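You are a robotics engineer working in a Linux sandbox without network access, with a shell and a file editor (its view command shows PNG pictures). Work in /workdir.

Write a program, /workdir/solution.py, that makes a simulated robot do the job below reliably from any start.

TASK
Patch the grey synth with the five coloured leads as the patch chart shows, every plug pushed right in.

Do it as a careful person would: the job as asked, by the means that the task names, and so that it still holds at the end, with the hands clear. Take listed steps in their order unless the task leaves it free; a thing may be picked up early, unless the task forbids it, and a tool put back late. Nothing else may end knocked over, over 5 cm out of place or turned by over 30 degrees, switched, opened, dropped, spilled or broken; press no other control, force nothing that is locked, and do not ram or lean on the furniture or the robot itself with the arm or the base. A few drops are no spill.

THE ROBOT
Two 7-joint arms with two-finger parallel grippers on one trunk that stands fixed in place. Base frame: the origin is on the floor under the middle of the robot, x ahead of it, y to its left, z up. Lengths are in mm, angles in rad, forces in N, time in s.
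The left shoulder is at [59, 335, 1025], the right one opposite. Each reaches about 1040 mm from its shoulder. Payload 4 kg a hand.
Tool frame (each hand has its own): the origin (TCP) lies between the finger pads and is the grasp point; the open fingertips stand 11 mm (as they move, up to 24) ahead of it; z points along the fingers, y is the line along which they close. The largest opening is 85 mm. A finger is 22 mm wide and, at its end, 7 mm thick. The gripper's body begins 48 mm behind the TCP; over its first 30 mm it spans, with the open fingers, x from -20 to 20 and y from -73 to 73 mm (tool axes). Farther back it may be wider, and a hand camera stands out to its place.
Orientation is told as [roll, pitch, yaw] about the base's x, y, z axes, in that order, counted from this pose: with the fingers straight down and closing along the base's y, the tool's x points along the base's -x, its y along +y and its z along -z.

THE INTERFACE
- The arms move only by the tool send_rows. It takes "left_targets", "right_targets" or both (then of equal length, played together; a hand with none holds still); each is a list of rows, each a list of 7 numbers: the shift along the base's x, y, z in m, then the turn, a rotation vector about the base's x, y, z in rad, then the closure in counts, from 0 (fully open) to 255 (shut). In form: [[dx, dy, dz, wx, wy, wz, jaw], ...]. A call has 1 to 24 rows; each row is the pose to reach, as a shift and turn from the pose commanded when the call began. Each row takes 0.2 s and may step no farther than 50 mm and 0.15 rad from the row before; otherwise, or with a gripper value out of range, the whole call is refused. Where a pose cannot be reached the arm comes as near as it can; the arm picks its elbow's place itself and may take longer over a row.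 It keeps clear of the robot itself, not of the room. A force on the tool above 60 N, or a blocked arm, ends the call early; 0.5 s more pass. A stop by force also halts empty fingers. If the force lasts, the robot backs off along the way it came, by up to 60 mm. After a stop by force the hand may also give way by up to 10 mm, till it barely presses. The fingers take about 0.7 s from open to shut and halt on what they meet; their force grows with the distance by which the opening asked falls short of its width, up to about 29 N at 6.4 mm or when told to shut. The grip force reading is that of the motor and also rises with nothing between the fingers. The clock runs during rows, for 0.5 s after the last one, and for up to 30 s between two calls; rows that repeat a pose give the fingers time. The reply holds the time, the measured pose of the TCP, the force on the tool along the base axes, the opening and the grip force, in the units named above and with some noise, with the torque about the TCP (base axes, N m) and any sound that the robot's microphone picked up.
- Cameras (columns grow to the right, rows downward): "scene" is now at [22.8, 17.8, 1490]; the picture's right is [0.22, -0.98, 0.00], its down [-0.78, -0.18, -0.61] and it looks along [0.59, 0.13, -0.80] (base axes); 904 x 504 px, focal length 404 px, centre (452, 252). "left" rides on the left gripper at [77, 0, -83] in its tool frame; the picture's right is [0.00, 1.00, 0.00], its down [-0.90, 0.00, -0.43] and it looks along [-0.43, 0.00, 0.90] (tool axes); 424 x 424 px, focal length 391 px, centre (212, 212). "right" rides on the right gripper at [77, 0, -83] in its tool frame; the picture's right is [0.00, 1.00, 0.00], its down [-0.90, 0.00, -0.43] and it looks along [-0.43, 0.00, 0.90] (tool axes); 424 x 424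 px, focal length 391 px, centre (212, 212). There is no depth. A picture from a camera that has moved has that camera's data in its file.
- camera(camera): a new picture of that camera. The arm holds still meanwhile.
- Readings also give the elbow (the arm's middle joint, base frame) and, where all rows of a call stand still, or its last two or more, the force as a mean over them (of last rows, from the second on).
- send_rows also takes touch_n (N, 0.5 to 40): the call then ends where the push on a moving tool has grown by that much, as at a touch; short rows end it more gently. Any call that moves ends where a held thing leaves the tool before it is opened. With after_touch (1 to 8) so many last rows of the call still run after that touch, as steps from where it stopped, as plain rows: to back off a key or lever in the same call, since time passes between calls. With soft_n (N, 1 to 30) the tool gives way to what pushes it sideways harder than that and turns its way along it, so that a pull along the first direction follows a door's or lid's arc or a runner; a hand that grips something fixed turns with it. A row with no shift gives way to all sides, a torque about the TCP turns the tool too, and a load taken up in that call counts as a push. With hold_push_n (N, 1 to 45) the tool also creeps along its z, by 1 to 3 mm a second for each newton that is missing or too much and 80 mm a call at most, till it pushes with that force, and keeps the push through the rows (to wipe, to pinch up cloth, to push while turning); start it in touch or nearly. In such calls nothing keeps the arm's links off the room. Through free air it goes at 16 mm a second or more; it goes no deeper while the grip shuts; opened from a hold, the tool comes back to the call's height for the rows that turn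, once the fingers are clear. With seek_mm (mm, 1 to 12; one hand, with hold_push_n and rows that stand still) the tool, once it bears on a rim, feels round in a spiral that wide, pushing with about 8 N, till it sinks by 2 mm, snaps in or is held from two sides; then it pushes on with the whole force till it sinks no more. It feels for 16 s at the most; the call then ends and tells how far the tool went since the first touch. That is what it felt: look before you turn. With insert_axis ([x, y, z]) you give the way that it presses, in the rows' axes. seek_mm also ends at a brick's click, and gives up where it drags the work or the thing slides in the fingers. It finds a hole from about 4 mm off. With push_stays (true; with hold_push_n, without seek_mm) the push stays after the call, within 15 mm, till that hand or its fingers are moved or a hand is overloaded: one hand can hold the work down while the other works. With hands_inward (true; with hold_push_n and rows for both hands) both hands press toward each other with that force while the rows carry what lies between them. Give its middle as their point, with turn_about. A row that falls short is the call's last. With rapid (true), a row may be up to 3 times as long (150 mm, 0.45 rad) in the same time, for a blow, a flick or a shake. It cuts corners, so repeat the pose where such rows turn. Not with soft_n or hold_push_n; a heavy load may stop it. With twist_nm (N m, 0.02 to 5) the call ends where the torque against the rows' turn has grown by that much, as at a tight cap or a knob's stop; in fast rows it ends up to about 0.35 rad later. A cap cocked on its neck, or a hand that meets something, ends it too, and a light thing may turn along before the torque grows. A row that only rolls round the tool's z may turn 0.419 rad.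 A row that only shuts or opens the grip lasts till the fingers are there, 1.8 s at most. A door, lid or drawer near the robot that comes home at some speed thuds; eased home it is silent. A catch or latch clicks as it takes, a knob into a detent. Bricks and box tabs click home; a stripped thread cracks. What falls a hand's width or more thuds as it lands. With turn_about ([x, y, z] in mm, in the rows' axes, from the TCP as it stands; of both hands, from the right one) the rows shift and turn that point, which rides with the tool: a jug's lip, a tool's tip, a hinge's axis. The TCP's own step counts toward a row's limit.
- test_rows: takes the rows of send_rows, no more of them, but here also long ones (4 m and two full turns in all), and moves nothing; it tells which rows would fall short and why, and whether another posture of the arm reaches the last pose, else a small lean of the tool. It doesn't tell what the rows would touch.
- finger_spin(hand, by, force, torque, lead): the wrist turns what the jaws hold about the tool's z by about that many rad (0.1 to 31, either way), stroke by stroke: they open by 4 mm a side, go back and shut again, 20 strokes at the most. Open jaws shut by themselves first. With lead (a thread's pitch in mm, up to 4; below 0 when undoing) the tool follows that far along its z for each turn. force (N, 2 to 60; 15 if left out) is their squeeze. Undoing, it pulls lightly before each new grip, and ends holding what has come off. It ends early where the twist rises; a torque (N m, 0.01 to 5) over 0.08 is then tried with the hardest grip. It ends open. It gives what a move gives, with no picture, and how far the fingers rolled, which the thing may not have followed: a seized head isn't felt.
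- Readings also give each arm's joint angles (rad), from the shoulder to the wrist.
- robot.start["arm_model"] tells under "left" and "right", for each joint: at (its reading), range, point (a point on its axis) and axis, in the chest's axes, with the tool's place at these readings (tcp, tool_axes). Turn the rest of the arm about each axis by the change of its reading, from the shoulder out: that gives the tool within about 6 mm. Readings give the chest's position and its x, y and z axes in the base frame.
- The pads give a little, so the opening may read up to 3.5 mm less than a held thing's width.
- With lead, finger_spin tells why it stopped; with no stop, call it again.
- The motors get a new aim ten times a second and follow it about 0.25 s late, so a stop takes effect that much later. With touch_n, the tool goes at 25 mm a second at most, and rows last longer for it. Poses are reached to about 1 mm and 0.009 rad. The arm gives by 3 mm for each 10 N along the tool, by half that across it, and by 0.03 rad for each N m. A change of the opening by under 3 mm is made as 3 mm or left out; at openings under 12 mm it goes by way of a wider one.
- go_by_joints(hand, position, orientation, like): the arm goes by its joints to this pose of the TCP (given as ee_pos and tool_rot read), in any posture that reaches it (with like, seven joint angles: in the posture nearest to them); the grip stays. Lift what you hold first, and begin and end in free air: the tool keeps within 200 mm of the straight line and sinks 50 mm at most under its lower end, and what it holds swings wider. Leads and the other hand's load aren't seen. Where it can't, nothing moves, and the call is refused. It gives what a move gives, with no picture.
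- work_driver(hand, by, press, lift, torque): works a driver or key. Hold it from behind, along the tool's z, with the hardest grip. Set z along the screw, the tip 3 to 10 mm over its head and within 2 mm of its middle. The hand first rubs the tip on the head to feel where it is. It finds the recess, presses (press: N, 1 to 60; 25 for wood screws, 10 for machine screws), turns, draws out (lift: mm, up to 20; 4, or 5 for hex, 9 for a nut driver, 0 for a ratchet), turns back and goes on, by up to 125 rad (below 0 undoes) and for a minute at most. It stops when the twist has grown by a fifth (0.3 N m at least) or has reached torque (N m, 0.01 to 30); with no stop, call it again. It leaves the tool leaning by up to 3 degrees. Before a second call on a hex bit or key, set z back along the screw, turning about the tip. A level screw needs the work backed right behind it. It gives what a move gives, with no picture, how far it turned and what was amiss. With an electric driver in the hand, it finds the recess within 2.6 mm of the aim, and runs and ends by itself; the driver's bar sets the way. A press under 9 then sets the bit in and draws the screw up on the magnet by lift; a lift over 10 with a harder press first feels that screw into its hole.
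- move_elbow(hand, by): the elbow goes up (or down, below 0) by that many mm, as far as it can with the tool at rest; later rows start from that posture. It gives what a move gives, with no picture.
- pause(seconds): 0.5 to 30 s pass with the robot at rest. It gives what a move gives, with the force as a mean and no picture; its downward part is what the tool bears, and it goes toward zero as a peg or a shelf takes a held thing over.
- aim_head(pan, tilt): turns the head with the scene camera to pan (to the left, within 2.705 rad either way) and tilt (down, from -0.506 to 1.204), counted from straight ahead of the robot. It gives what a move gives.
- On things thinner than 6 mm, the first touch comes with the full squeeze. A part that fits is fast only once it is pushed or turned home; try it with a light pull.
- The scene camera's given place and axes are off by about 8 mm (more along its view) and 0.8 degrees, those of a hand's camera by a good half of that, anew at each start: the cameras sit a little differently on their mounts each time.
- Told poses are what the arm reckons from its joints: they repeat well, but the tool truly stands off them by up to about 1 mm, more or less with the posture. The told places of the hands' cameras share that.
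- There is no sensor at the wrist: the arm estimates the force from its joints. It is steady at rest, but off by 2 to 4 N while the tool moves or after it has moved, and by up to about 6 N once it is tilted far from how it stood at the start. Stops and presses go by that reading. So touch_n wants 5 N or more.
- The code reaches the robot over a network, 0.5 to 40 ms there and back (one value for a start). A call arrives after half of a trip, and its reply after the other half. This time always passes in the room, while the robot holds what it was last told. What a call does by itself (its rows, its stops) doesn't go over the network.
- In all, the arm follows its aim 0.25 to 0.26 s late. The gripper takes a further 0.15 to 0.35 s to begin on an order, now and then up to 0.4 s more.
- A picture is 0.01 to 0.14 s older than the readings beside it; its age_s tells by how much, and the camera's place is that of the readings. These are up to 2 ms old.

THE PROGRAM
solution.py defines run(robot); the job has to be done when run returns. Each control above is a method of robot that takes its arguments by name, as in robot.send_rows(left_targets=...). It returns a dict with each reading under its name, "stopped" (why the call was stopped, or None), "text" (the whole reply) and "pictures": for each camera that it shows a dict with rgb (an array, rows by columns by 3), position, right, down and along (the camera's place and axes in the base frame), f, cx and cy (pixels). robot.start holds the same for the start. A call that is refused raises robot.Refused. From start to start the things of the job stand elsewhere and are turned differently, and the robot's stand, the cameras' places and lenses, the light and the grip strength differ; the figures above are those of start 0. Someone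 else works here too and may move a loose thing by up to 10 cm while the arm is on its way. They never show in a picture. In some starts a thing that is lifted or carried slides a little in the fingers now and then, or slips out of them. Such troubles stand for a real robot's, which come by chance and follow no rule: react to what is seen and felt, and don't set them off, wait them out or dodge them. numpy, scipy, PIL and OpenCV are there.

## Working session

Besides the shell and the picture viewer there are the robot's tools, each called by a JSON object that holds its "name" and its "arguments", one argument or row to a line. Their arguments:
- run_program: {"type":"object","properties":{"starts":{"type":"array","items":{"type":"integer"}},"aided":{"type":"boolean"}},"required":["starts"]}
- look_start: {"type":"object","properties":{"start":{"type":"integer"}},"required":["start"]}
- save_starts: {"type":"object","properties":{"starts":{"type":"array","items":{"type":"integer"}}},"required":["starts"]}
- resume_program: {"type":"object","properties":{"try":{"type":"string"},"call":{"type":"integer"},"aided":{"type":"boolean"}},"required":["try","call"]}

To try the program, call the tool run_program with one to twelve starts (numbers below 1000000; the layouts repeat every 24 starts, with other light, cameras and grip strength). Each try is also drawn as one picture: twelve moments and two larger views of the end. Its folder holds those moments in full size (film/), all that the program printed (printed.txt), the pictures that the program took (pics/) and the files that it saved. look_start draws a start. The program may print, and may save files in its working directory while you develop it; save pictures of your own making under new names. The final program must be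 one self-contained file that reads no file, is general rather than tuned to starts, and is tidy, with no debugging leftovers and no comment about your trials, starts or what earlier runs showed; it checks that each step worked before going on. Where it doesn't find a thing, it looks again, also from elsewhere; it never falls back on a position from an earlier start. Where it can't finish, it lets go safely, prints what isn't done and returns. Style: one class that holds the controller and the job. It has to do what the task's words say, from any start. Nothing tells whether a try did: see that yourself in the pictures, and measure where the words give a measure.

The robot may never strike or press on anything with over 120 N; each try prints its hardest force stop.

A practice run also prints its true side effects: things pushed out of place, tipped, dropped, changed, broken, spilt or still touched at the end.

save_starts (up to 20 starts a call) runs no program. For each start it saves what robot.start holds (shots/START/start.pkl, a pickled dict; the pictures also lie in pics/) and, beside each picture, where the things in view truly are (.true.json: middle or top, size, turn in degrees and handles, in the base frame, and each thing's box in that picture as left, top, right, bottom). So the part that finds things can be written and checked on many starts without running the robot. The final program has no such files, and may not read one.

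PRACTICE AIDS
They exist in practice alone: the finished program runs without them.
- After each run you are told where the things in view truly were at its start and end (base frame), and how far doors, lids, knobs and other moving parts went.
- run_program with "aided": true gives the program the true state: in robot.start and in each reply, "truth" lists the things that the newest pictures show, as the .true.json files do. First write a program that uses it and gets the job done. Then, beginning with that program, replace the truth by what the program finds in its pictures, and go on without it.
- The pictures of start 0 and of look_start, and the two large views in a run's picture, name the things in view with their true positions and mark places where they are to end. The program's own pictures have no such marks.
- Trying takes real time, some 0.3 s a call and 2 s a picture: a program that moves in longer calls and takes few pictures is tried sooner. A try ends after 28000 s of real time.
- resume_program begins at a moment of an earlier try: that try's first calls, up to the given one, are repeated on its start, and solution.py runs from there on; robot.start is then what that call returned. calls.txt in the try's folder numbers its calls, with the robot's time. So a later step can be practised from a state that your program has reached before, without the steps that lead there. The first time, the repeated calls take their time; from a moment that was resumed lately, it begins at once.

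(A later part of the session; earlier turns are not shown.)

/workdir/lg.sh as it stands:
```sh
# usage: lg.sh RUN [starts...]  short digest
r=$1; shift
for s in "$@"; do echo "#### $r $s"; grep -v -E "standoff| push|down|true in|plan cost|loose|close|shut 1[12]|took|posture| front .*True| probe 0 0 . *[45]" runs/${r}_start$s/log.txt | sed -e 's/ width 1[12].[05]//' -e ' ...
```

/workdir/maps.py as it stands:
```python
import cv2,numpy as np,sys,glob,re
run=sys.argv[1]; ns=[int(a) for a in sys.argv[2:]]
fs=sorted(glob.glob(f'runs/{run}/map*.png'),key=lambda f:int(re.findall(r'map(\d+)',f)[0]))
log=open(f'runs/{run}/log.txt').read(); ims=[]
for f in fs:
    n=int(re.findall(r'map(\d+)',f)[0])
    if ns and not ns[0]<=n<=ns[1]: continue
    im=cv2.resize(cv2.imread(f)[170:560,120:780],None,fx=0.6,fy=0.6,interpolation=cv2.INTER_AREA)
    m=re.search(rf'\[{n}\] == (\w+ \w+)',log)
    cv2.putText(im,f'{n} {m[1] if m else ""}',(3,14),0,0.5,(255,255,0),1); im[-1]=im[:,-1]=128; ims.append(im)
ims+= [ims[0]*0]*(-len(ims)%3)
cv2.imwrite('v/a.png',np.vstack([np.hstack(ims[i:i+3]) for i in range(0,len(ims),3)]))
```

```bash
cd /workdir && sh lg.sh 016 0 8
```

```text
#### 016 0
[28] panel [677.23  72.28   0.05] [ 1.76  1.93  0.07  0.    0.01 -0.  ] 42 wall 484 edge 389 
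[34] == yellow 4 (16, 116, -3) room 35
[52]  probe 0.0 0.0 0 [ 4.52 -0.45 -0.16] [-4.2  0.1 -0.4] roll 0.0
[64] == blue 11 (132, 75, -31) room 30
[79]  probe 0.0 0.0 0 [ 4.62 -0.68 -0.29] [-4.7  0.5 -1.4] roll 0.52
[91] == green 5 (-292, -30, -11) room 37
[113]  probe 0.0 0.0 0 [ 4.24 -0.36 -0.65] [-3.5  0.4 -0.1] roll 0.0
[127] == yellow None (108, 55, -38) room 31
[127] drag plan 0.91 pinch (71, 99, -43) 0.0 to (52, 140, -36) plug to (82, 91, -32)
[129] drag plan 0.75 pinch (69, 103, -40) 0.0 to (49, 144, -34) plug to (83, 92, -32)
[136] pinch 2.7
[149] == yellow 7 (105, 84, -49) room 37
[167]  probe 0.0 0.0 0 [ 4.32 -0.38 -0.64] [-4.1  0.2 -0.5] roll 0.0
[179] == red 9 (-208, 21, 39) room 36
[194]  probe 0.0 0.0 0 [ 4.62 -0.63 -0.01] [-2.7  1.   0.6] roll 0.0
[206] == white None (-78, 56, -17) room 1
[206] drag plan 1.2 pinch (-115, 161, -20) 0.0 to (-228, 202, -51) plug to (-142, 131, -50)
[208] drag plan 1.2 pinch (-115, 161, -20) 0.0 to (-227, 202, -51) plug to (-141, 131, -50)
[213] pinch 2.7
[226] == red 0 (-229, 36, 57) room 59
[245]  probe 0.0 0.0 0 [ 4.65 -0.78  0.04] [-5.1 -1.2 -0.4] roll 0.0
[257] == green None (-174, 94, 85) room 37
[257] drag plan 2.0 pinch (-88, 106, 73) 0.0 to (-8, 110, 76) plug to (-95, 103, 85)
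[259] drag plan 1.59 pinch (-98, 104, 77) 0.0 to (-18, 107, 80) plug to (-95, 101, 86)
[264] pinch 2.1
[271]    NOT ARRIVED [570.99  85.05 920.     1.44   0.    -0.  ] [569.    84.   916.2    1.44   0.    -0.  ] [ 0.31  0.73 -0.26  1.24  0.18  1.2  -2.02] [328.0, 250.0, 1339.0]
[278] == green 10 (-126, 87, 97) room 14
[284] == green 10 (-125, 87, 96) room 13
[288] drag plan 1.96 pinch (-84, 84, 93) 0.0 to (-31, 143, 51) plug to (-64, 118, 53)
[290] drag plan 2.43 pinch (-84, 84, 90) 0.0 to (-44, 103, 72) plug to (-84, 93, 76)
[297] pinch 2.3
[310] == green 10 (-105, 88, 94) room 0
[318] == green None (-105, 88, 94) room 0
[324] == green 10 (-105, 88, 94) room 0
[336] == white 6 (-141, 134, -50) room 31
[357]  probe 0.0 0.0 0 [ 4.57 -0.31  0.02] [-3.7  0.   0.1] roll 0.0
[371] == green 10 (-105, 87, 94) room 1
[383] == green 10 (-105, 87, 94) room 1
[387] drag plan 3.96 pinch (-58, 86, 88) 0.0 to (-42, 128, 45) plug to (-74, 101, 49)
[389] drag plan 3.78 pinch (-65, 85, 91) 0.0 to (-50, 128, 48) plug to (-82, 101, 50)
[394] pinch None
[403] == white None (-27, 150, 56) room 7
[403] drag plan 0.92 pinch (8, 172, 68) 0.0 to (116, 224, 74) plug to (79, 205, 64)
[405] drag plan 0.96 pinch (6, 172, 59) 0.0 to (114, 223, 67) plug to (77, 205, 64)
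[412] pinch 2.3
[425] == white 13 (89, 206, 107) room 43
   [440]  ['left hand out of reach, approached as far as the arm can: row 7 (row 7: joint 4 at its end (1 is at the shoulder); short by 7.0 mm']
[440]    stalled [ 0.2  1.5 -0.3] 12.0
   [441]  ['left hand out of reach, approached as far as the arm can: row 1 (row 1: joint 4 at its end (1 is at the shoulder); short by 8.0 mm']
[441]    NOT ARRIVED [666.44 -75.06 809.72   0.05   0.52   0.26] [661.59 -71.62 812.51   0.05   0.47   0.29] [ 0.87  1.45  0.96  0.04 -0.42  1.8  -0.72] [336.9, 16.0, 1069.0]
   [442]  ['left hand out of reach, approached as far as the arm can: row 3 (row 3: joint 4 at its end (1 is at the shoulder); short by 7.0 mm']
[442]    NOT ARRIVED [466.62   0.73 756.     1.93   0.     0.26] [651.97 -67.26 824.48   0.13   0.44   0.3 ] [ 0.86  1.43  1.    0.04 -0.48  1.84 -0.8 ] [337.0, 18.0, 1077.1]
[455] == white 13 (103, 175, 100) room 54
   [469]  ['left hand out of reach, approached as far as the arm can: row 7 (row 7: joint 4 at its end (1 is at the shoulder); short by 7.0 mm']
   [470]  ['left hand out of reach, approached as far as the arm can: row 3 (row 3: joint 4 at its end (1 is at the shoulder); short by 12.0 m']
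[470]    NOT ARRIVED [670.99 -50.94 768.58   0.05   0.52   0.26] [665.47 -59.95 790.47   0.05   0.49   0.28] [ 0.86  1.49  1.13  0.04 -0.58  1.8  -0.72] [341.0, 18.1, 1053.9]
[470]    stalled [-0.4  1.2 -0.6] 12.0
   [471]  ['left hand out of reach, approached as far as the arm can: row 1 (row 1: joint 4 at its end (1 is at the shoulder); short by 7.0 mm']
[471]    NOT ARRIVED [666.12 -74.95 809.72   0.05   0.52   0.26] [665.07 -60.5  791.84   0.05   0.49   0.28] [ 0.86  1.49  1.13  0.03 -0.58  1.8  -0.72] [341.0, 18.1, 1053.9]
   [472]  ['left hand out of reach, approached as far as the arm can: row 4 (row 4: joint 4 at its end (1 is at the shoulder); short by 7.0 mm']
[472]    NOT ARRIVED [501.08 -10.71 756.     1.81   0.     0.26] [663.95 -59.83 825.51   0.05   0.49   0.29] [ 0.86  1.44  1.13  0.03 -0.57  1.84 -0.7 ] [338.9, 19.1, 1074.0]
   [473]  ['left hand out of reach, approached as far as the arm can: row 2 (row 2: joint 4 at its end (1 is at the shoulder); short by 7.0 mm']
[473]    NOT ARRIVED [501.08 -10.71 740.     1.81   0.     0.26] [654.47 -55.89 820.73   0.14   0.46   0.29] [ 0.86  1.44  1.11  0.05 -0.58  1.85 -0.78] [339.0, 18.8, 1074.8]
[473]    stalled [-0.2  1.3 -1.6] 12.0
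   [476]  ['left hand out of reach, approached as far as the arm can: row 2 (row 2: joint 4 at its end (1 is at the shoulder); short by 14.0 m']
[476]    NOT ARRIVED [614.49 -81.76 920.     0.14   0.     0.29] [616.3  -74.3  849.6    0.14   0.45   0.3 ] [ 0.86  1.43  1.11  0.03 -0.58  1.87 -0.79] [337.9, 19.0, 1080.0]
[485] == blue None (118, 107, -68) room 1
[485] drag plan 0.81 pinch (79, 122, -71) 0.0 to (107, 198, -2) plug to (106, 156, 1)
[487] drag plan 0.64 pinch (86, 120, -70) 0.0 to (35, 229, -31) plug to (56, 192, -29)
[494] pinch 2.3
[507] == white 13 (91, 89, 67) room 24
   [521]  ['left hand out of reach, approached as far as the arm can: row 7 (row 7: the arm is stretched; short by 6.0 mm and 0.07 rad)']
   [523]  ['left hand out of reach, approached as far as the arm can: row 1 (row 1: joint 4 at its end (1 is at the shoulder); short by 4.0 mm']
[523]    NOT ARRIVED [679.1  -50.63 768.58   0.05   0.52   0.26] [669.15 -49.58 769.07   0.05   0.52   0.27] [ 0.85  1.52  1.09  0.04 -0.53  1.8  -0.73] [343.0, 19.0, 1040.1]
[523]    unsettled [-9.95  1.05  0.49  0.   -0.    0.01]
   [525]  ['left hand out of reach, approached as far as the arm can: row 1 (row 1: joint 4 at its end (1 is at the shoulder); short by 10.0 m']
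[525]    NOT ARRIVED [666.24 -75.01 809.72   0.05   0.52   0.26] [668.42 -49.47 768.81   0.04   0.52   0.26] [ 0.85  1.52  1.09  0.03 -0.54  1.8  -0.72] [344.0, 19.9, 1041.1]
   [526]  ['left hand out of reach, approached as far as the arm can: row 5 (row 5: joint 4 at its end (1 is at the shoulder); short by 3.0 mm']
[526]    NOT ARRIVED [600.58   3.93 756.     1.26   0.     0.26] [667.25 -48.83 824.13   0.04   0.51   0.27] [ 0.86  1.45  1.25  0.03 -0.68  1.86 -0.68] [341.1, 20.9, 1072.0]
[538] == white None (101, 95, 54) room 13
[538] drag plan 0.38 pinch (136, 118, 66) 0.0 to (244, 169, 74) plug to (207, 151, 64)
[540] drag plan 0.39 pinch (135, 118, 64) 0.0 to (243, 169, 72) plug to (205, 150, 64)
[547] pinch 2.3
[560] == white 13 (241, 96, -55) room 10
[564] not found again
[572] == white None (201, 122, 120) room 66
[572] drag plan 3.84 pinch (238, 101, -60) 0.26 to (268, 134, -105) plug to (228, 123, 75)
[574] drag plan 3.8 pinch (236, 102, -62) 0.26 to (267, 136, -107) plug to (226, 125, 75)
[579] pinch 2.3
[592] == white 13 (221, 131, 129) room 44
[598] == white None (228, 127, 129) room 38
[604] == white 13 (221, 131, 130) room 44
[610] == white 13 (232, 123, 128) room 32
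[616] == white 13 (221, 131, 129) room 44
[622] == white 13 (232, 123, 128) room 32
[628] == white 13 (230, 125, 129) room 35
[634] == white 13 (228, 127, 130) room 38
[640] == white 13 (221, 132, 131) room 46
[646] == white 13 (221, 131, 129) room 44
[652] == white 13 (221, 131, 129) room 44
[658] == green 10 (-111, 87, 99) room 1
[662] not found again
[668] == white 13 (227, 127, 129) room 38
[674] == green 10 (-111, 87, 98) room 0
[678] not found again
[686] == white 13 (228, 127, 129) room 38
[692] == green 10 (-111, 87, 99) room 1
[696] not found again
[702] == white 13 (227, 128, 129) room 39
[708] == green 10 (-111, 86, 98) room 1
[712] not found again
[720] == white 13 (221, 131, 129) room 44
[726] == green 10 (-111, 86, 98) room 1
[730] not found again
[732] end 1218.6 real 1089 elbow -82 7
#### 016 8
[24] panel [700.01 154.05  -0.23] [ 0.38 -1.38 -5.88  0.    0.01  0.01] 43 wall 542 edge 390 
[30] == white None (12, 150, 15) room 10
[30] drag plan 1.01 pinch (32, 213, 23) 0.0 to (100, 256, 50) plug to (54, 208, 44)
[32] drag plan 1.01 pinch (32, 213, 23) 0.0 to (100, 256, 49) plug to (53, 208, 44)
[39] pinch 2.9
[52] == white 13 (51, 209, 47) room 10
[56] drag plan 1.22 pinch (112, 270, 41) 0.0 to (177, 223, 83) plug to (90, 219, 87)
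[58] drag plan 1.35 pinch (105, 263, 44) 0.0 to (222, 236, 86) plug to (145, 233, 88)
[65] pinch 2.9
[78] == red 9 (-73, 136, 19) room 35
[96]  probe 0.0 0.0 0 [ 4.66  1.37 -1.13] [-2.9  0.1 -1.4] roll 0.0
[108] == yellow 7 (62, 97, 36) room 16
[110] drag plan 1.16 pinch (114, 160, 41) 0.0 to (51, 262, -9) plug to (66, 182, -11)
[112] drag plan 1.14 pinch (111, 157, 44) 0.0 to (47, 259, -8) plug to (64, 184, -13)
[119] pinch 2.9
[132] == yellow 7 (58, 184, -13) room 10
[134] drag plan 0.74 pinch (40, 274, -17) 0.0 to (-79, 254, -74) plug to (7, 220, -68)
[138] drag plan 0.77 pinch (42, 264, -11) 0.0 to (-76, 244, -72) plug to (2, 219, -72)
[145] pinch 2.4
[160] == yellow 7 (6, 237, -97) room 11
[164] drag plan 0.85 pinch (-112, 215, 76) 0.0 to (-213, 151, 63) plug to (-101, 198, -113)
[168] drag plan 0.81 pinch (-112, 216, 76) 0.0 to (-214, 152, 63) plug to (-101, 199, -113)
[173] pinch 2.4
[186] == yellow 4 (-99, 199, -99) room 10
[190] drag plan 0.93 pinch (-188, 191, 85) 0.0 to (-208, 309, 140) plug to (-150, 238, -39)
[193] drag plan 0.9 pinch (-188, 191, 84) 0.0 to (-208, 309, 139) plug to (-151, 238, -39)
[200] pinch 2.4
[215] == yellow 4 (-154, 240, -41) room 77
[219] drag plan 1.41 pinch (-199, 301, -33) 0.0 to (-237, 277, -64) plug to (-166, 247, -68)
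   [220] stopped in row 3 (left hand): the force on the tool passed its limit at 60 N (the readings are from after the  ['the left forearm leant on something, up to 21 N']
[220]    NOT ARRIVED [420.67 446.39 855.63  -0.81   0.     0.35] [443.9  420.8  856.3   -0.88  -0.     0.35] [-0.59  0.45 -0.11  2.08 -0.53  0.61  1.81] [209.0, 436.1, 1404.2]
[221] drag plan 1.13 pinch (-201, 304, -36) 0.0 to (-239, 280, -65) plug to (-165, 246, -66)
   [222]  ['the left forearm leant on something, up to 7 N']
[228] pinch 1.9
[243] == yellow 4 (-168, 245, -68) room 64
   [246] stopped in row 13 (left hand): the arm was blocked (forearm on something outside); the commanded pose is now t ['the left forearm leant on something, up to 15 N', 'stopped in row 13 (left han
[246]    NOT ARRIVED [490.81 415.28 855.63  -1.41   0.     0.35] [492.4  396.8  867.9   -1.33   0.     0.35] [-0.52  0.56 -0.18  1.81 -0.33  0.85  1.93] [252.0, 446.0, 1381.1]
[247] drag plan 1.36 pinch (-241, 280, -65) 0.0 to (-231, 324, -38) plug to (-182, 258, -37)
   [248]  ['the left forearm leant on something, up to 9 N']
   [250] stopped in row 11 (left hand): the arm was blocked (forearm on something outside); the commanded pose is now t ['the left forearm leant on something, up to 76 N', 'stopped in row 11 (left han
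[250]    NOT ARRIVED [471.78 494.11 855.63  -1.37   0.     0.35] [482.7  412.4  895.4   -1.14   0.01   0.32] [-0.55  0.47 -0.18  1.85 -0.33  0.83  1.75] [218.0, 433.1, 1401.2]
[251] drag plan 1.37 pinch (-240, 279, -65) 0.0 to (-230, 323, -38) plug to (-181, 258, -37)
   [252]  ['the left forearm leant on something, up to 10 N']
   [253]  ['the left forearm leant on something, up to 10 N']
[258] pinch 1.9
[279] == yellow 4 (-170, 278, -67) room 10
   [282] stopped in row 13 (left hand): the arm was blocked (forearm on something outside); the commanded pose is now t ['the left forearm leant on something, up to 40 N', 'stopped in row 13 (left han
[282]    NOT ARRIVED [458.87 425.2  855.63  -1.4    0.     0.35] [463.6  403.   869.2   -1.29  -0.     0.34] [-0.36  0.5   0.1   1.91 -0.51  0.87  2.1 ] [247.8, 405.9, 1394.0]
[283] drag plan 3.94 pinch (-246, 307, -71) 0.0 to (-236, 351, -43) plug to (-183, 288, -40)
   [284]  ['the left forearm leant on something, up to 8 N']
   [286] stopped in row 11 (left hand): the force on the tool passed its limit at 60 N (the readings are from after the ['the left forearm leant on something, up to 28 N']
[286]    NOT ARRIVED [451.03 505.65 855.63  -1.47   0.     0.35] [469.5  422.7  897.7   -1.08   0.01   0.29] [-0.53  0.43 -0.12  1.9  -0.33  0.82  1.73] [208.1, 422.1, 1407.9]
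[287] drag plan 3.61 pinch (-246, 306, -65) 0.0 to (-264, 228, -116) plug to (-192, 268, -119)
[294] pinch 1.9
[308] == yellow 4 (-208, 256, 100) room 5
[310] not found again
[316] == yellow None (-180, 252, -88) room 57
[316] drag plan 5.04 pinch (-257, 253, -88) 0.0 to (-239, 331, -33) plug to (-195, 268, -35)
   [319] stopped in row 12 (left hand): the arm was blocked (forearm on something outside); the commanded pose is now t ['the left forearm leant on something, up to 26 N', 'stopped in row 12 (left han
[319]    NOT ARRIVED [518.39 504.3  855.63  -1.76   0.     0.35] [518.4  413.8  900.4   -1.27   0.     0.29] [-0.31  0.53  0.09  1.7  -0.41  0.98  1.91] [261.0, 400.9, 1387.9]
[320] drag plan 4.48 pinch (-256, 252, -87) 0.0 to (-238, 330, -32) plug to (-193, 267, -36)
[325] pinch 2.9
[346] == yellow 4 (-186, 286, -66) room 10
[358] == yellow None (-196, 268, -36) room 10
[370] == yellow None (-196, 268, -37) room 10
[382] == yellow None (-186, 286, -65) room 10
[382] drag plan 4.96 pinch (-224, 303, -68) 0.0 to (-268, 313, -75) plug to (-228, 301, -73)
   [385] stopped in row 12 (left hand): the arm was blocked (forearm on something outside); the commanded pose is now t ['the left forearm leant on something, up to 55 N', 'stopped in row 12 (left han
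[385]    NOT ARRIVED [447.2  483.51 855.63  -1.42   0.     0.35] [463.3  412.9  893.2   -1.19   0.02   0.31] [-0.59  0.44 -0.2   1.91 -0.33  0.81  1.83] [206.1, 434.2, 1406.2]
   [387]  ['the left forearm leant on something, up to 13 N']
[400] == red 0 (-122, 132, 69) room 62
[419]  probe 0.0 0.0 0 [ 5.19  1.4  -0.57] [-4.   0.9  0.2] roll 0.0
[437] == blue 11 (162, 48, -7) room 30
[456]  probe 0.0 0.0 0 [ 4.32  1.41 -0.57] [-3.4  0.8 -0.1] roll 0.0
[474] == green 5 (-188, 76, -14) room 37
[495]  probe 0.0 0.0 0 [ 4.82  1.24 -0.72] [-3.6  0.9  0.2] roll 0.0
[509] == green None (-103, 110, 75) room 0
[509] drag plan 1.26 pinch (-24, 130, 69) 0.0 to (-14, 174, 46) plug to (-78, 124, 52)
[511] drag plan 1.27 pinch (-19, 132, 69) 0.0 to (-9, 176, 47) plug to (-78, 123, 53)
[517] pinch 2.9
[538] == green 10 (-69, 126, 72) room 1
[540] drag plan 1.19 pinch (10, 156, 63) 0.0 to (78, 198, 56) plug to (5, 161, 63)
[542] drag plan 0.89 pinch (-8, 147, 69) 0.0 to (39, 212, 44) plug to (-7, 170, 47)
[547] pinch 2.9
[566] == green 10 (-7, 169, 67) room 48
[582]  probe 0.0 0.0 0 [ 5.4   1.59 -1.18] [-2.6 -1.  -1.1] roll 0.0
[600] == yellow 4 (-186, 286, -66) room 10
[600] drag plan 5.23 pinch (-224, 304, -66) 0.0 to (-250, 267, -112) plug to (-211, 282, -112)
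   [603] stopped in row 12 (left hand): the arm was blocked (forearm on something outside); the commanded pose is now t ['the left forearm leant on something, up to 60 N', 'stopped in row 12 (left han
[603]    NOT ARRIVED [445.63 483.5  855.63  -1.38   0.     0.35] [459.8  401.8  890.5   -1.16   0.02   0.32] [-0.62  0.44 -0.26  1.94 -0.29  0.77  1.75] [199.8, 435.8, 1407.1]
[604] drag plan 4.85 pinch (-223, 303, -61) 0.0 to (-268, 295, -82) plug to (-226, 293, -86)
[607] pinch None
[622] == yellow 4 (-186, 286, -66) room 10
[622] drag plan 5.79 pinch (-225, 303, -66) 0.0 to (-251, 266, -112) plug to (-212, 282, -112)
   [625] stopped in row 12 (left hand): the arm was blocked (forearm on something outside); the commanded pose is now t ['the left forearm leant on something, up to 59 N', 'stopped in row 12 (left han
[625]    NOT ARRIVED [446.98 484.16 855.63  -1.39   0.     0.35] [460.6  413.3  892.    -1.18   0.01   0.31] [-0.63  0.45 -0.25  1.92 -0.28  0.8   1.78] [203.1, 441.0, 1405.1]
[626] drag plan 6.23 pinch (-224, 302, -68) 0.0 to (-268, 312, -75) plug to (-228, 300, -73)
   [627]  ['the left forearm leant on something, up to 22 N']
   [628]  ['the left forearm leant on something, up to 22 N']
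[628]    NOT ARRIVED [455.95 440.26 774.3   -1.42   0.     0.  ] [454.6  444.5  772.8   -1.41   0.     0.  ] [-0.36  0.67 -0.1   1.97  0.13  0.51  1.58] [301.2, 426.0, 1356.0]
[628] pinch None
[643] == yellow 7 (-195, 269, -39) room 10
[655] == yellow 4 (-186, 286, -66) room 10
[655] drag plan 6.59 pinch (-225, 303, -69) 0.0 to (-269, 313, -76) plug to (-229, 301, -73)
   [658] stopped in row 11 (left hand): the arm was blocked (forearm on something outside); the commanded pose is now t ['the left forearm leant on something, up to 30 N', 'stopped in row 11 (left han
[658]    NOT ARRIVED [448.29 484.41 855.63  -1.43   0.     0.35] [465.   416.1  891.4   -1.13   0.     0.3 ] [-0.57  0.45 -0.18  1.91 -0.32  0.81  1.76] [207.9, 432.0, 1405.1]
[659] drag plan 7.25 pinch (-225, 302, -68) 0.0 to (-269, 312, -75) plug to (-228, 300, -73)
   [660]  ['the left forearm leant on something, up to 13 N']
   [661]  ['the left forearm leant on something, up to 14 N']
[664] pinch None
[679] == yellow 7 (-195, 269, -40) room 10
[679] drag plan 6.68 pinch (-222, 301, -40) 0.0 to (-184, 325, 14) plug to (-194, 285, 14)
   [682] stopped in row 9 (left hand): the arm was blocked (forearm on something outside); the commanded pose is now th ['the left forearm leant on something, up to 76 N', 'stopped in row 9 (left hand
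[682]    NOT ARRIVED [429.07 472.7  855.63  -0.92   0.     0.35] [441.9  428.6  879.2   -0.8    0.     0.32] [-0.84  0.43 -0.46  2.06 -0.2   0.6   1.4 ] [170.0, 463.0, 1409.1]
[683] drag plan 6.69 pinch (-221, 301, -39) 0.0 to (-183, 325, 14) plug to (-194, 285, 16)
   [684]  ['the left forearm leant on something, up to 12 N']
[686] pinch None
[699] == yellow 4 (-186, 284, -64) room 10
[699] drag plan 7.33 pinch (-242, 311, -64) 0.0 to (-232, 355, -30) plug to (-201, 301, -30)
   [702] stopped in row 11 (left hand): the arm was blocked; the commanded pose is now the measured one ['the left forearm leant on something, up to 19 N', 'stopped in row 11 (left hand): the arm was 
[702]    NOT ARRIVED [440.97 502.47 855.63  -1.35   0.     0.35] [461.6  422.6  896.2   -1.02   0.     0.3 ] [-0.56  0.41 -0.14  1.93 -0.35  0.79  1.7 ] [199.8, 423.0, 1410.0]
[703] drag plan 7.13 pinch (-242, 310, -65) 0.0 to (-232, 353, -30) plug to (-201, 300, -30)
   [704]  ['the left forearm leant on something, up to 7 N']
[706] pinch None
[715] end 1159.3 real 859 elbow -77 5
```

```bash
cd /workdir && python3 maps.py 016_start0 0 560 && cp v/a.png v/b.png && python3 maps.py 016_start8 0 320
```

```text
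(no output)
```

View /workdir/v/b.png

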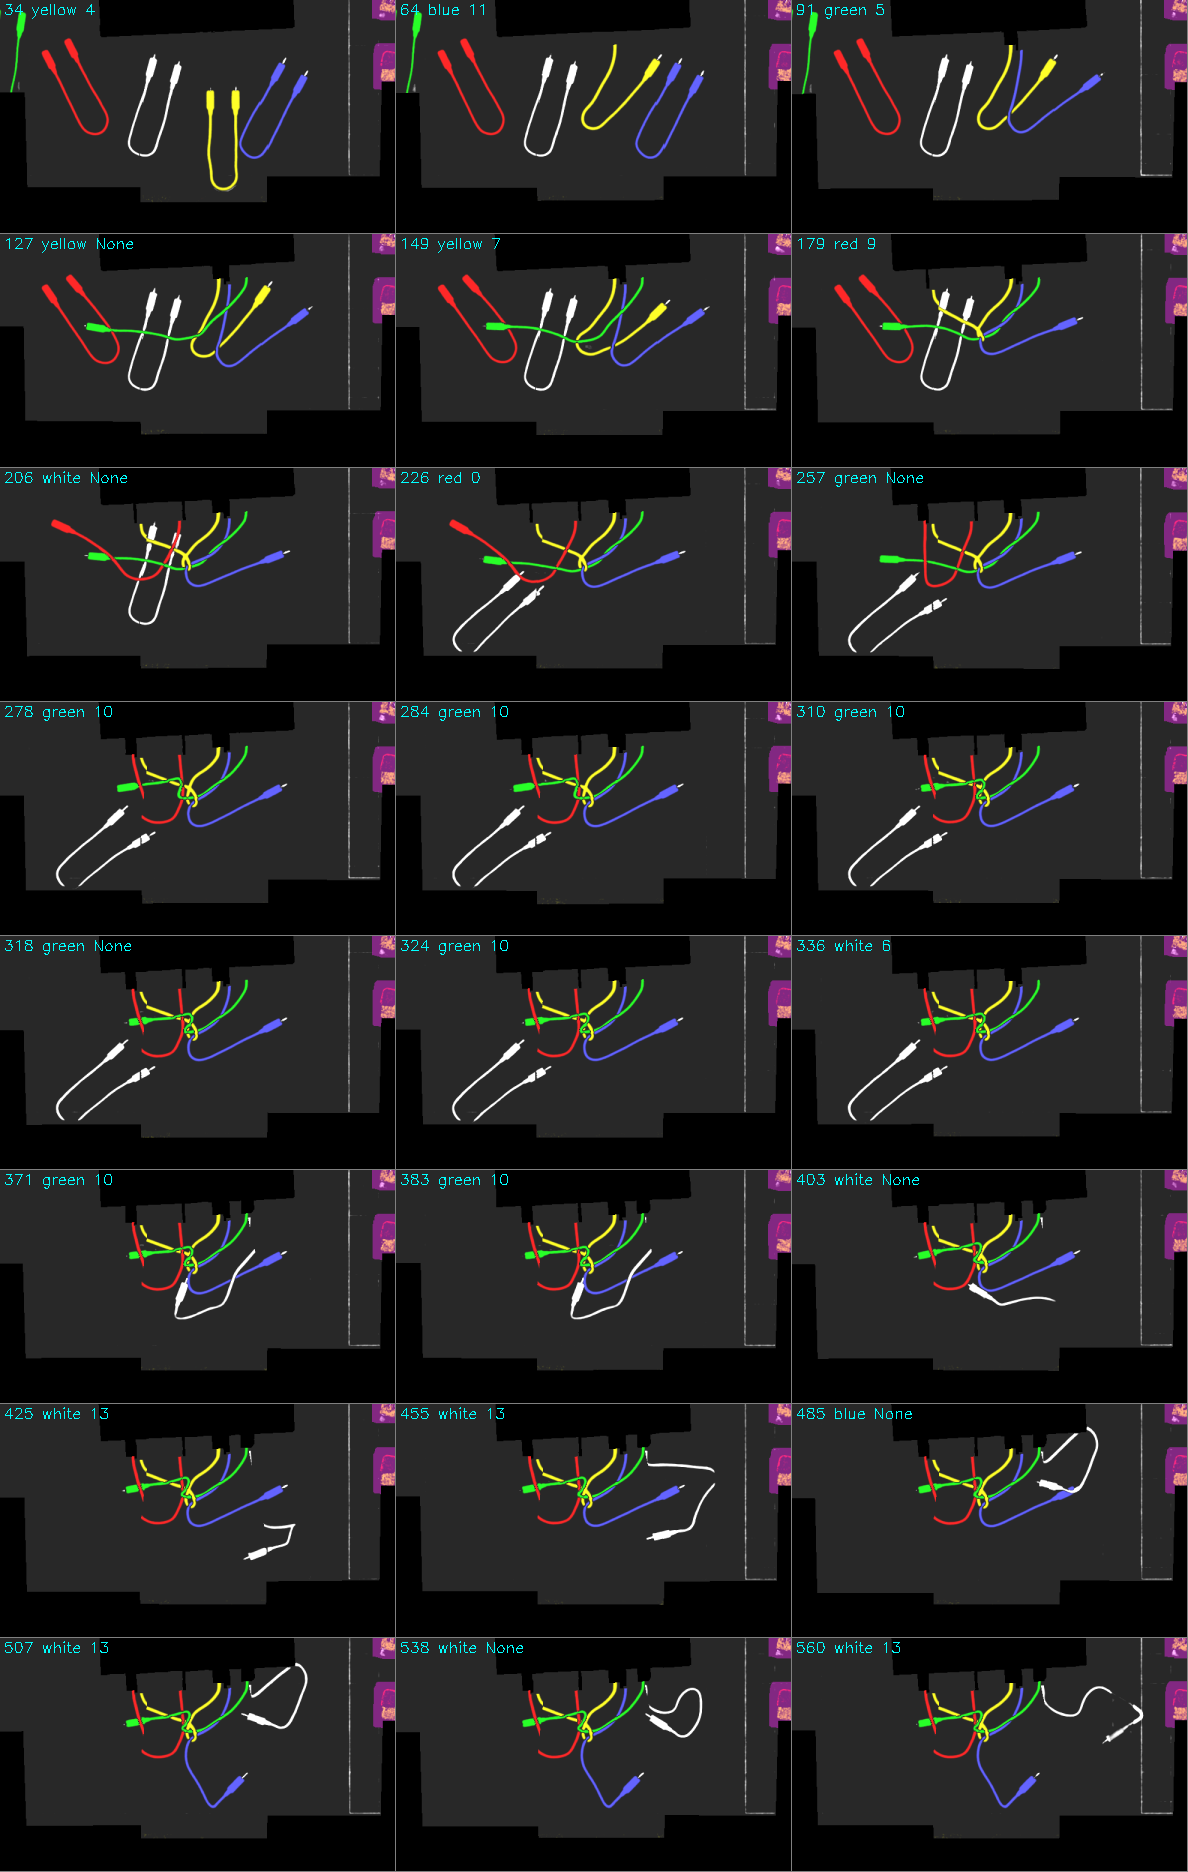

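View /workdir/v/a.png

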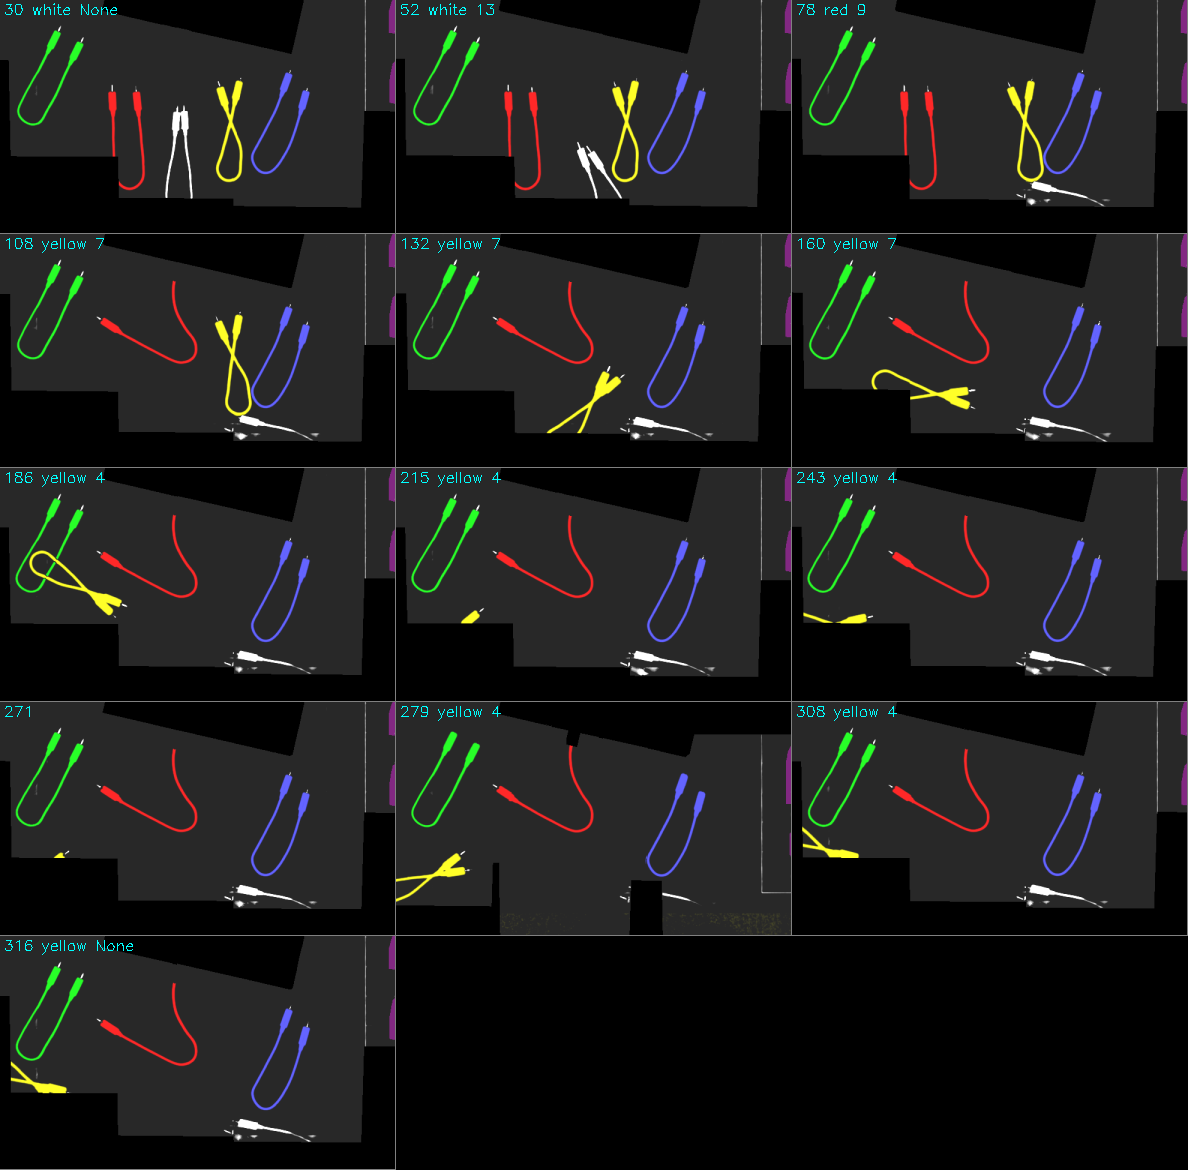

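```bash
cd /workdir && sh lg.sh 016 9 2 6 | grep -v -E "probe|drag plan" | cut -c1-170
```

```text
#### 016 9
[24] panel [681.75  91.21  -0.19] [-0.85 -0.37 -2.12  0.   -0.01  0.01] 43 wall 485 edge 392 
[32] == white 13 (24, 126, -4) room 37
[62] == white 6 (-34, 67, 49) room 68
[92] == green 5 (-167, 159, 28) room 37
[123] == yellow None (112, 102, 2) room 4
[132] pinch 2.9
[147] == green 10 (-110, 183, 97) room 23
[157] pinch 1.5
[161]    NOT ARRIVED [527.43  20.67 757.3   -0.86   0.     0.  ] [526.5   18.6  762.3   -0.87   0.    -0.  ] [ 0.49  0.92 -0.18  1.41  0.19  0.83  0.14] [357.0, 178.9, 12
[164]    NOT ARRIVED [526.18  16.83 920.    -0.87   0.     0.  ] [527.5   21.3  912.6   -0.86  -0.    -0.  ] [ 0.46  0.72 -0.22  1.26  0.15  1.18  0.18] [309.0, 212.1, 13
[171] == green 10 (-19, 169, 92) room 25
[201] == red None (28, 158, 86) room 5
[210] pinch 1.5
[223] == red 0 (64, 161, 93) room 8
[236] pinch 1.1
[249] == blue 11 (236, 75, 20) room 34
[281] == blue None (151, 85, -73) room 10
[288] pinch None
[295] == blue None (151, 85, -74) room 10
[306] pinch 2.9
[319] == blue 3 (140, 100, -67) room 0
[328] pinch 2.1
[341] == blue 3 (118, 107, -99) room 4
[353] pinch 2.1
[368] == blue 3 (95, 74, -91) room 7
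[379] pinch 2.1
[394] == blue 3 (13, 23, 2) room 6
[403] pinch 2.1
[417] == blue 3 (11, 36, 8) room 1
[429] == yellow 4 (178, 133, 6) room 18
[438] pinch 2.5
[451] == yellow 4 (133, 178, -8) room 12
[462] pinch 2.5
[475] == yellow 4 (80, 203, -26) room 31
[503] == yellow 7 (212, 153, -84) room 26
[533] == red 9 (208, 189, 74) room 68
[568] == red None (143, 128, -80) room 0
[579] pinch 2.9
[594] == red 0 (100, 135, -79) room 17
[609] pinch 2.9
[624] == red 0 (54, 134, -77) room 0
[637] pinch 2.9
[652] == red 0 (-53, 141, -101) room 27
[686] == blue None (0, 45, 155) room 4
[692] == blue 3 (8, 23, -21) room 6
[701] pinch 2.9
[714] == blue 3 (-4, 55, 13) room 0
[723] pinch None
[730] == blue 3 (-5, 52, 13) room 0
[742] pinch 2.1
[756] == blue 3 (-7, 85, 42) room 4
[767] pinch 2.1
[780] == blue 3 (-38, 73, 44) room 1
[791] pinch 1.5
[804] == blue 3 (4, 100, 51) room 0
[817] pinch 2.1
[830] == blue 3 (5, 90, 48) room 2
[841] pinch 2.9
   [843] stopped in row 5 (left hand): the force on the tool changed by as much as was asked; the commanded pose now li []
[843]    NOT ARRIVED [529.54  13.87 768.3    1.03   0.     0.  ] [538.7   24.3  771.     1.    -0.01   0.  ] [ 0.78  0.92  0.39  1.41 -0.4   0.88 -1.28] [303.0, 99.1, 127
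[843]    stalled [2.1 1.8 0.6] 2.9
[854] == blue 3 (4, 84, 44) room 8
[865] pinch None
[872] == blue 3 (-1, 81, 47) room 5
[883] pinch 2.1
[898] == blue 3 (-45, 128, 76) room 16
[909] pinch 2.5
[922] == blue 3 (4, 209, 88) room 79
[956] inspect w13:-3.4 w6:2.5 g5:-0.6 g10:-0.2 b11:-0.8 y4:-0.8 y7:-0.4 r9:-1.0 r0:-0.7 b3:-1.4
[958] end 1541.1 real 1431 elbow -60 10
#### 016 2
[28] panel [693.62  59.99   0.25] [-3.49 -0.57  6.63  0.01 -0.01  0.01] 41 wall 490 edge 392 
[34] == green 10 (-248, -75, -10) room 36
[66] == green None (-167, 12, 42) room 62
[75] pinch 2.8
[79]    NOT ARRIVED [589.88 131.19 759.34   0.96   0.     0.26] [589.2  130.1  766.5    0.96   0.     0.26] [ 0.75  0.93  0.44  1.47 -0.13  0.76 -1.35] [313.0, 104.0, 127
[82]    NOT ARRIVED [574.52 109.11 920.     0.96   0.     0.26] [574.7  111.   912.9    0.96  -0.     0.26] [ 0.82  0.72  0.5   1.36 -0.07  1.09 -1.37] [255.1, 130.9, 133
[89] == green 5 (-131, 43, 49) room 36
[124] == blue 11 (141, 134, -3) room 37
[154] == blue None (95, 132, -5) room 4
[163] pinch 2.3
[176] == white 13 (-64, 109, -31) room 37
[205] == blue 3 (102, 194, -105) room 41
[238] == white None (-63, 93, 93) room 11
[247] pinch 2.8
[260] == white 6 (-29, 120, 106) room 9
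   [265]  ['left hand out of reach, approached as far as the arm can: row 12 (row 12: joint 4 at its end (1 is at the shoulder); short by 10.0']
[265]    NOT ARRIVED [ 559.41 -121.57  855.63    1.41    0.      0.35] [ 557.1  -112.7   859.4     1.38   -0.01    0.35] [ 0.88  1.37  0.89  0.04 -0.58  1.94 -2.14] [331.
[273] pinch 3.2
[288] == white 6 (-18, 124, 114) room 9
   [296]  ['left hand out of reach, approached as far as the arm can: row 12 (row 12: joint 4 at its end (1 is at the shoulder); short by 3.0 ']
[296]    NOT ARRIVED [ 579.   -128.65  855.63    1.49    0.      0.35] [ 573.3  -100.9   868.7     1.36   -0.      0.34] [ 0.85  1.36  1.18  0.04 -0.88  1.94 -2.09] [340.
[304] pinch 2.3
[319] == white 6 (-1, 122, 106) room 8
   [322]  ['left hand out of reach, approached as far as the arm can: row 17 (row 17: joint 4, 6 at its end (1 is at the shoulder); short by 5']
[322]    NOT ARRIVED [598.06  -6.77 855.63   2.1    0.     0.35] [595.8   -3.   857.8    2.07  -0.01   0.35] [ 0.63  1.38  0.15  0.04  0.03  2.03 -2.64] [397.1, 91.1, 110
   [326]  ['left hand out of reach, approached as far as the arm can: row 12 (row 12: joint 4 at its end (1 is at the shoulder); short by 21.0']
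[326]    NOT ARRIVED [ 577.44 -132.03  855.63    1.34    0.      0.35] [ 573.5  -112.5   864.1     1.27   -0.      0.34] [ 0.87  1.37  1.18  0.04 -0.87  1.91 -2.02] [334.
[334] pinch 2.8
[349] == white 6 (306, -90, 70) room 37
[355] == yellow None (35, 150, -46) room 10
[364] pinch 2.8
[377] == white 6 (307, -90, 71) room 100
[383] == yellow None (22, 143, -17) room 5
[391] pinch 2.8
[404] == yellow 4 (-25, 215, -23) room 27
[434] == white None (43, 107, 71) room 4
   [437]  ['left hand out of reach, approached as far as the arm can: row 11 (row 11: joint 4 at its end (1 is at the shoulder); short by 10.0']
[437]    NOT ARRIVED [ 586.19 -143.27  855.63    1.45    0.      0.35] [ 578.2  -104.8   871.9     1.29   -0.      0.33] [ 0.85  1.36  1.12  0.04 -0.81  1.92 -2.02] [338.
[445] pinch 2.8
[460] == white 6 (62, 120, 63) room 9
   [465]  ['left hand out of reach, approached as far as the arm can: row 11 (row 11: joint 4 at its end (1 is at the shoulder); short by 24.0']
[465]    NOT ARRIVED [ 565.44 -146.68  855.63    1.34    0.      0.35] [ 561.7  -124.2   865.      1.25   -0.      0.34] [ 0.89  1.37  1.35  0.04 -1.03  1.92 -2.02] [327.
[473] pinch 3.2
[488] == white 6 (89, 144, 67) room 20
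   [489] stopped in row 1 (left hand): the arm was blocked (upper arm on something outside); the commanded pose is now  ['the left upper arm leant on something, up to 72 
[489]    NOT ARRIVED [ 568.74 -105.35  855.63    1.42    0.      0.35] [ 533.    216.4  1001.9    -0.02    0.02    0.56] [-0.58  0.43 -1.25  1.97  1.07  0.81 -1.22] [195.
   [492]  ['left hand out of reach, approached as far as the arm can: row 15 (row 15: joint 4, 6 at its end (1 is at the shoulder); short by 1']
[492]    NOT ARRIVED [574.32 -69.58 776.34   1.42   0.     0.26] [ 573.4   -59.9  1000.1     1.37   -0.      0.27] [ 0.76  1.19 -0.63  0.02  0.88  2.06 -2.02] [348.0, 68.
[492] shut None
   [494] stopped in row 12 (left hand): the arm was blocked (upper arm on something outside); the commanded pose is now ['the left upper arm leant on something, up to 32 
[494]    NOT ARRIVED [ 520.    200.   1010.      0.      0.      0.15] [ 519.9   196.1  1011.7     0.      0.      0.16] [-0.43  0.64 -1.27  1.56  0.75  1.31 -0.93] [280.
   [495]  ['the left upper arm leant on something, up to 14 N']
[501] == yellow 7 (-47, 38, 0) room 35
[530] == red 9 (-152, 110, -25) room 20
[561] == red 0 (-163, 86, 53) room 63
[591] == white 6 (89, 145, 68) room 21
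   [594]  ['left hand out of reach, approached as far as the arm can: row 12 (row 12: joint 4 at its end (1 is at the shoulder); short by 7.0 ']
[594]    NOT ARRIVED [ 569.61 -105.47  855.63    1.44    0.      0.35] [567.7  -99.8  858.3    1.41  -0.     0.34] [ 0.84  1.38  0.8   0.04 -0.5   1.94 -2.15] [341.0, 25.
[627] inspect g10:-0.7 g5:-1.2 b11:-0.6 w13:-3.3 b3:-0.8 y4:-0.9 y7:-0.7 r9:-0.6 r0:-1.0 w6:2.8
[629] end 1076.1 real 963 elbow -49 10
#### 016 6
[28] panel [618.58 127.65  -0.07] [ 2.27 -0.29  4.1  -0.01 -0.   -0.  ] 43 wall 542 edge 345 
[34] == white 13 (-3, 61, 18) room 37
[64] == white 6 (-33, 75, 55) room 63
[93] == red 9 (-133, 89, -17) room 37
[119] == yellow 7 (48, 87, 14) room 35
[149] == red 0 (-162, 71, 50) room 55
[181] == blue 11 (238, -46, -2) room 38
[210] == yellow None (38, 90, -60) room 6
[219] pinch 2.8
[234] == yellow 4 (18, 101, -54) room 12
[247] pinch 2.8
[262] == yellow 4 (-20, 164, -47) room 27
[292] == blue None (139, 70, -73) room 10
[301] pinch 2.8
[308]    NOT ARRIVED [458.32 113.23 920.    -0.57   0.     0.01] [450.9  114.4  916.9   -0.58   0.    -0.01] [ 0.43  0.47 -0.11  1.7   0.06  0.99  0.03] [233.9, 257.1, 14
[315] == green 10 (-273, 54, -27) room 38
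[345] == blue None (92, 62, -55) room 11
[352] pinch None
[359] == blue None (93, 62, -54) room 11
[366]    NOT ARRIVED [490.49 128.11 754.3   -0.87   0.     0.  ] [491.5  126.9  758.2   -0.87   0.    -0.  ] [ 0.28  0.8  -0.24  1.74  0.3   0.64  0.17] [350.2, 251.3, 13
[366] pinch None
[373] == green 5 (-168, 98, 70) room 49
[404] == blue 3 (93, 61, -54) room 10
[410] == blue 3 (93, 62, -53) room 11
[416] == blue 3 (93, 62, -54) room 10
[423] pinch None
[430] == blue 3 (93, 61, -54) room 10
[439] pinch 2.3
[452] == blue 3 (-12, 81, 37) room 14
[465] pinch 2.8
[478] == blue 3 (10, 97, 50) room 1
[491] pinch 2.8
[504] == blue 3 (75, 112, 95) room 9
[540] inspect w13:-3.3 w6:2.9 r9:-0.8 y7:-0.4 r0:-0.8 b11:2.3 y4:-0.7 g10:-0.7 g5:-1.2 b3:-1.1
[542] end 924.8 real 888 elbow -66 10
```

```bash
cd /workdir && python3 maps.py 016_start9 0 700
```

```text
(no output)
```

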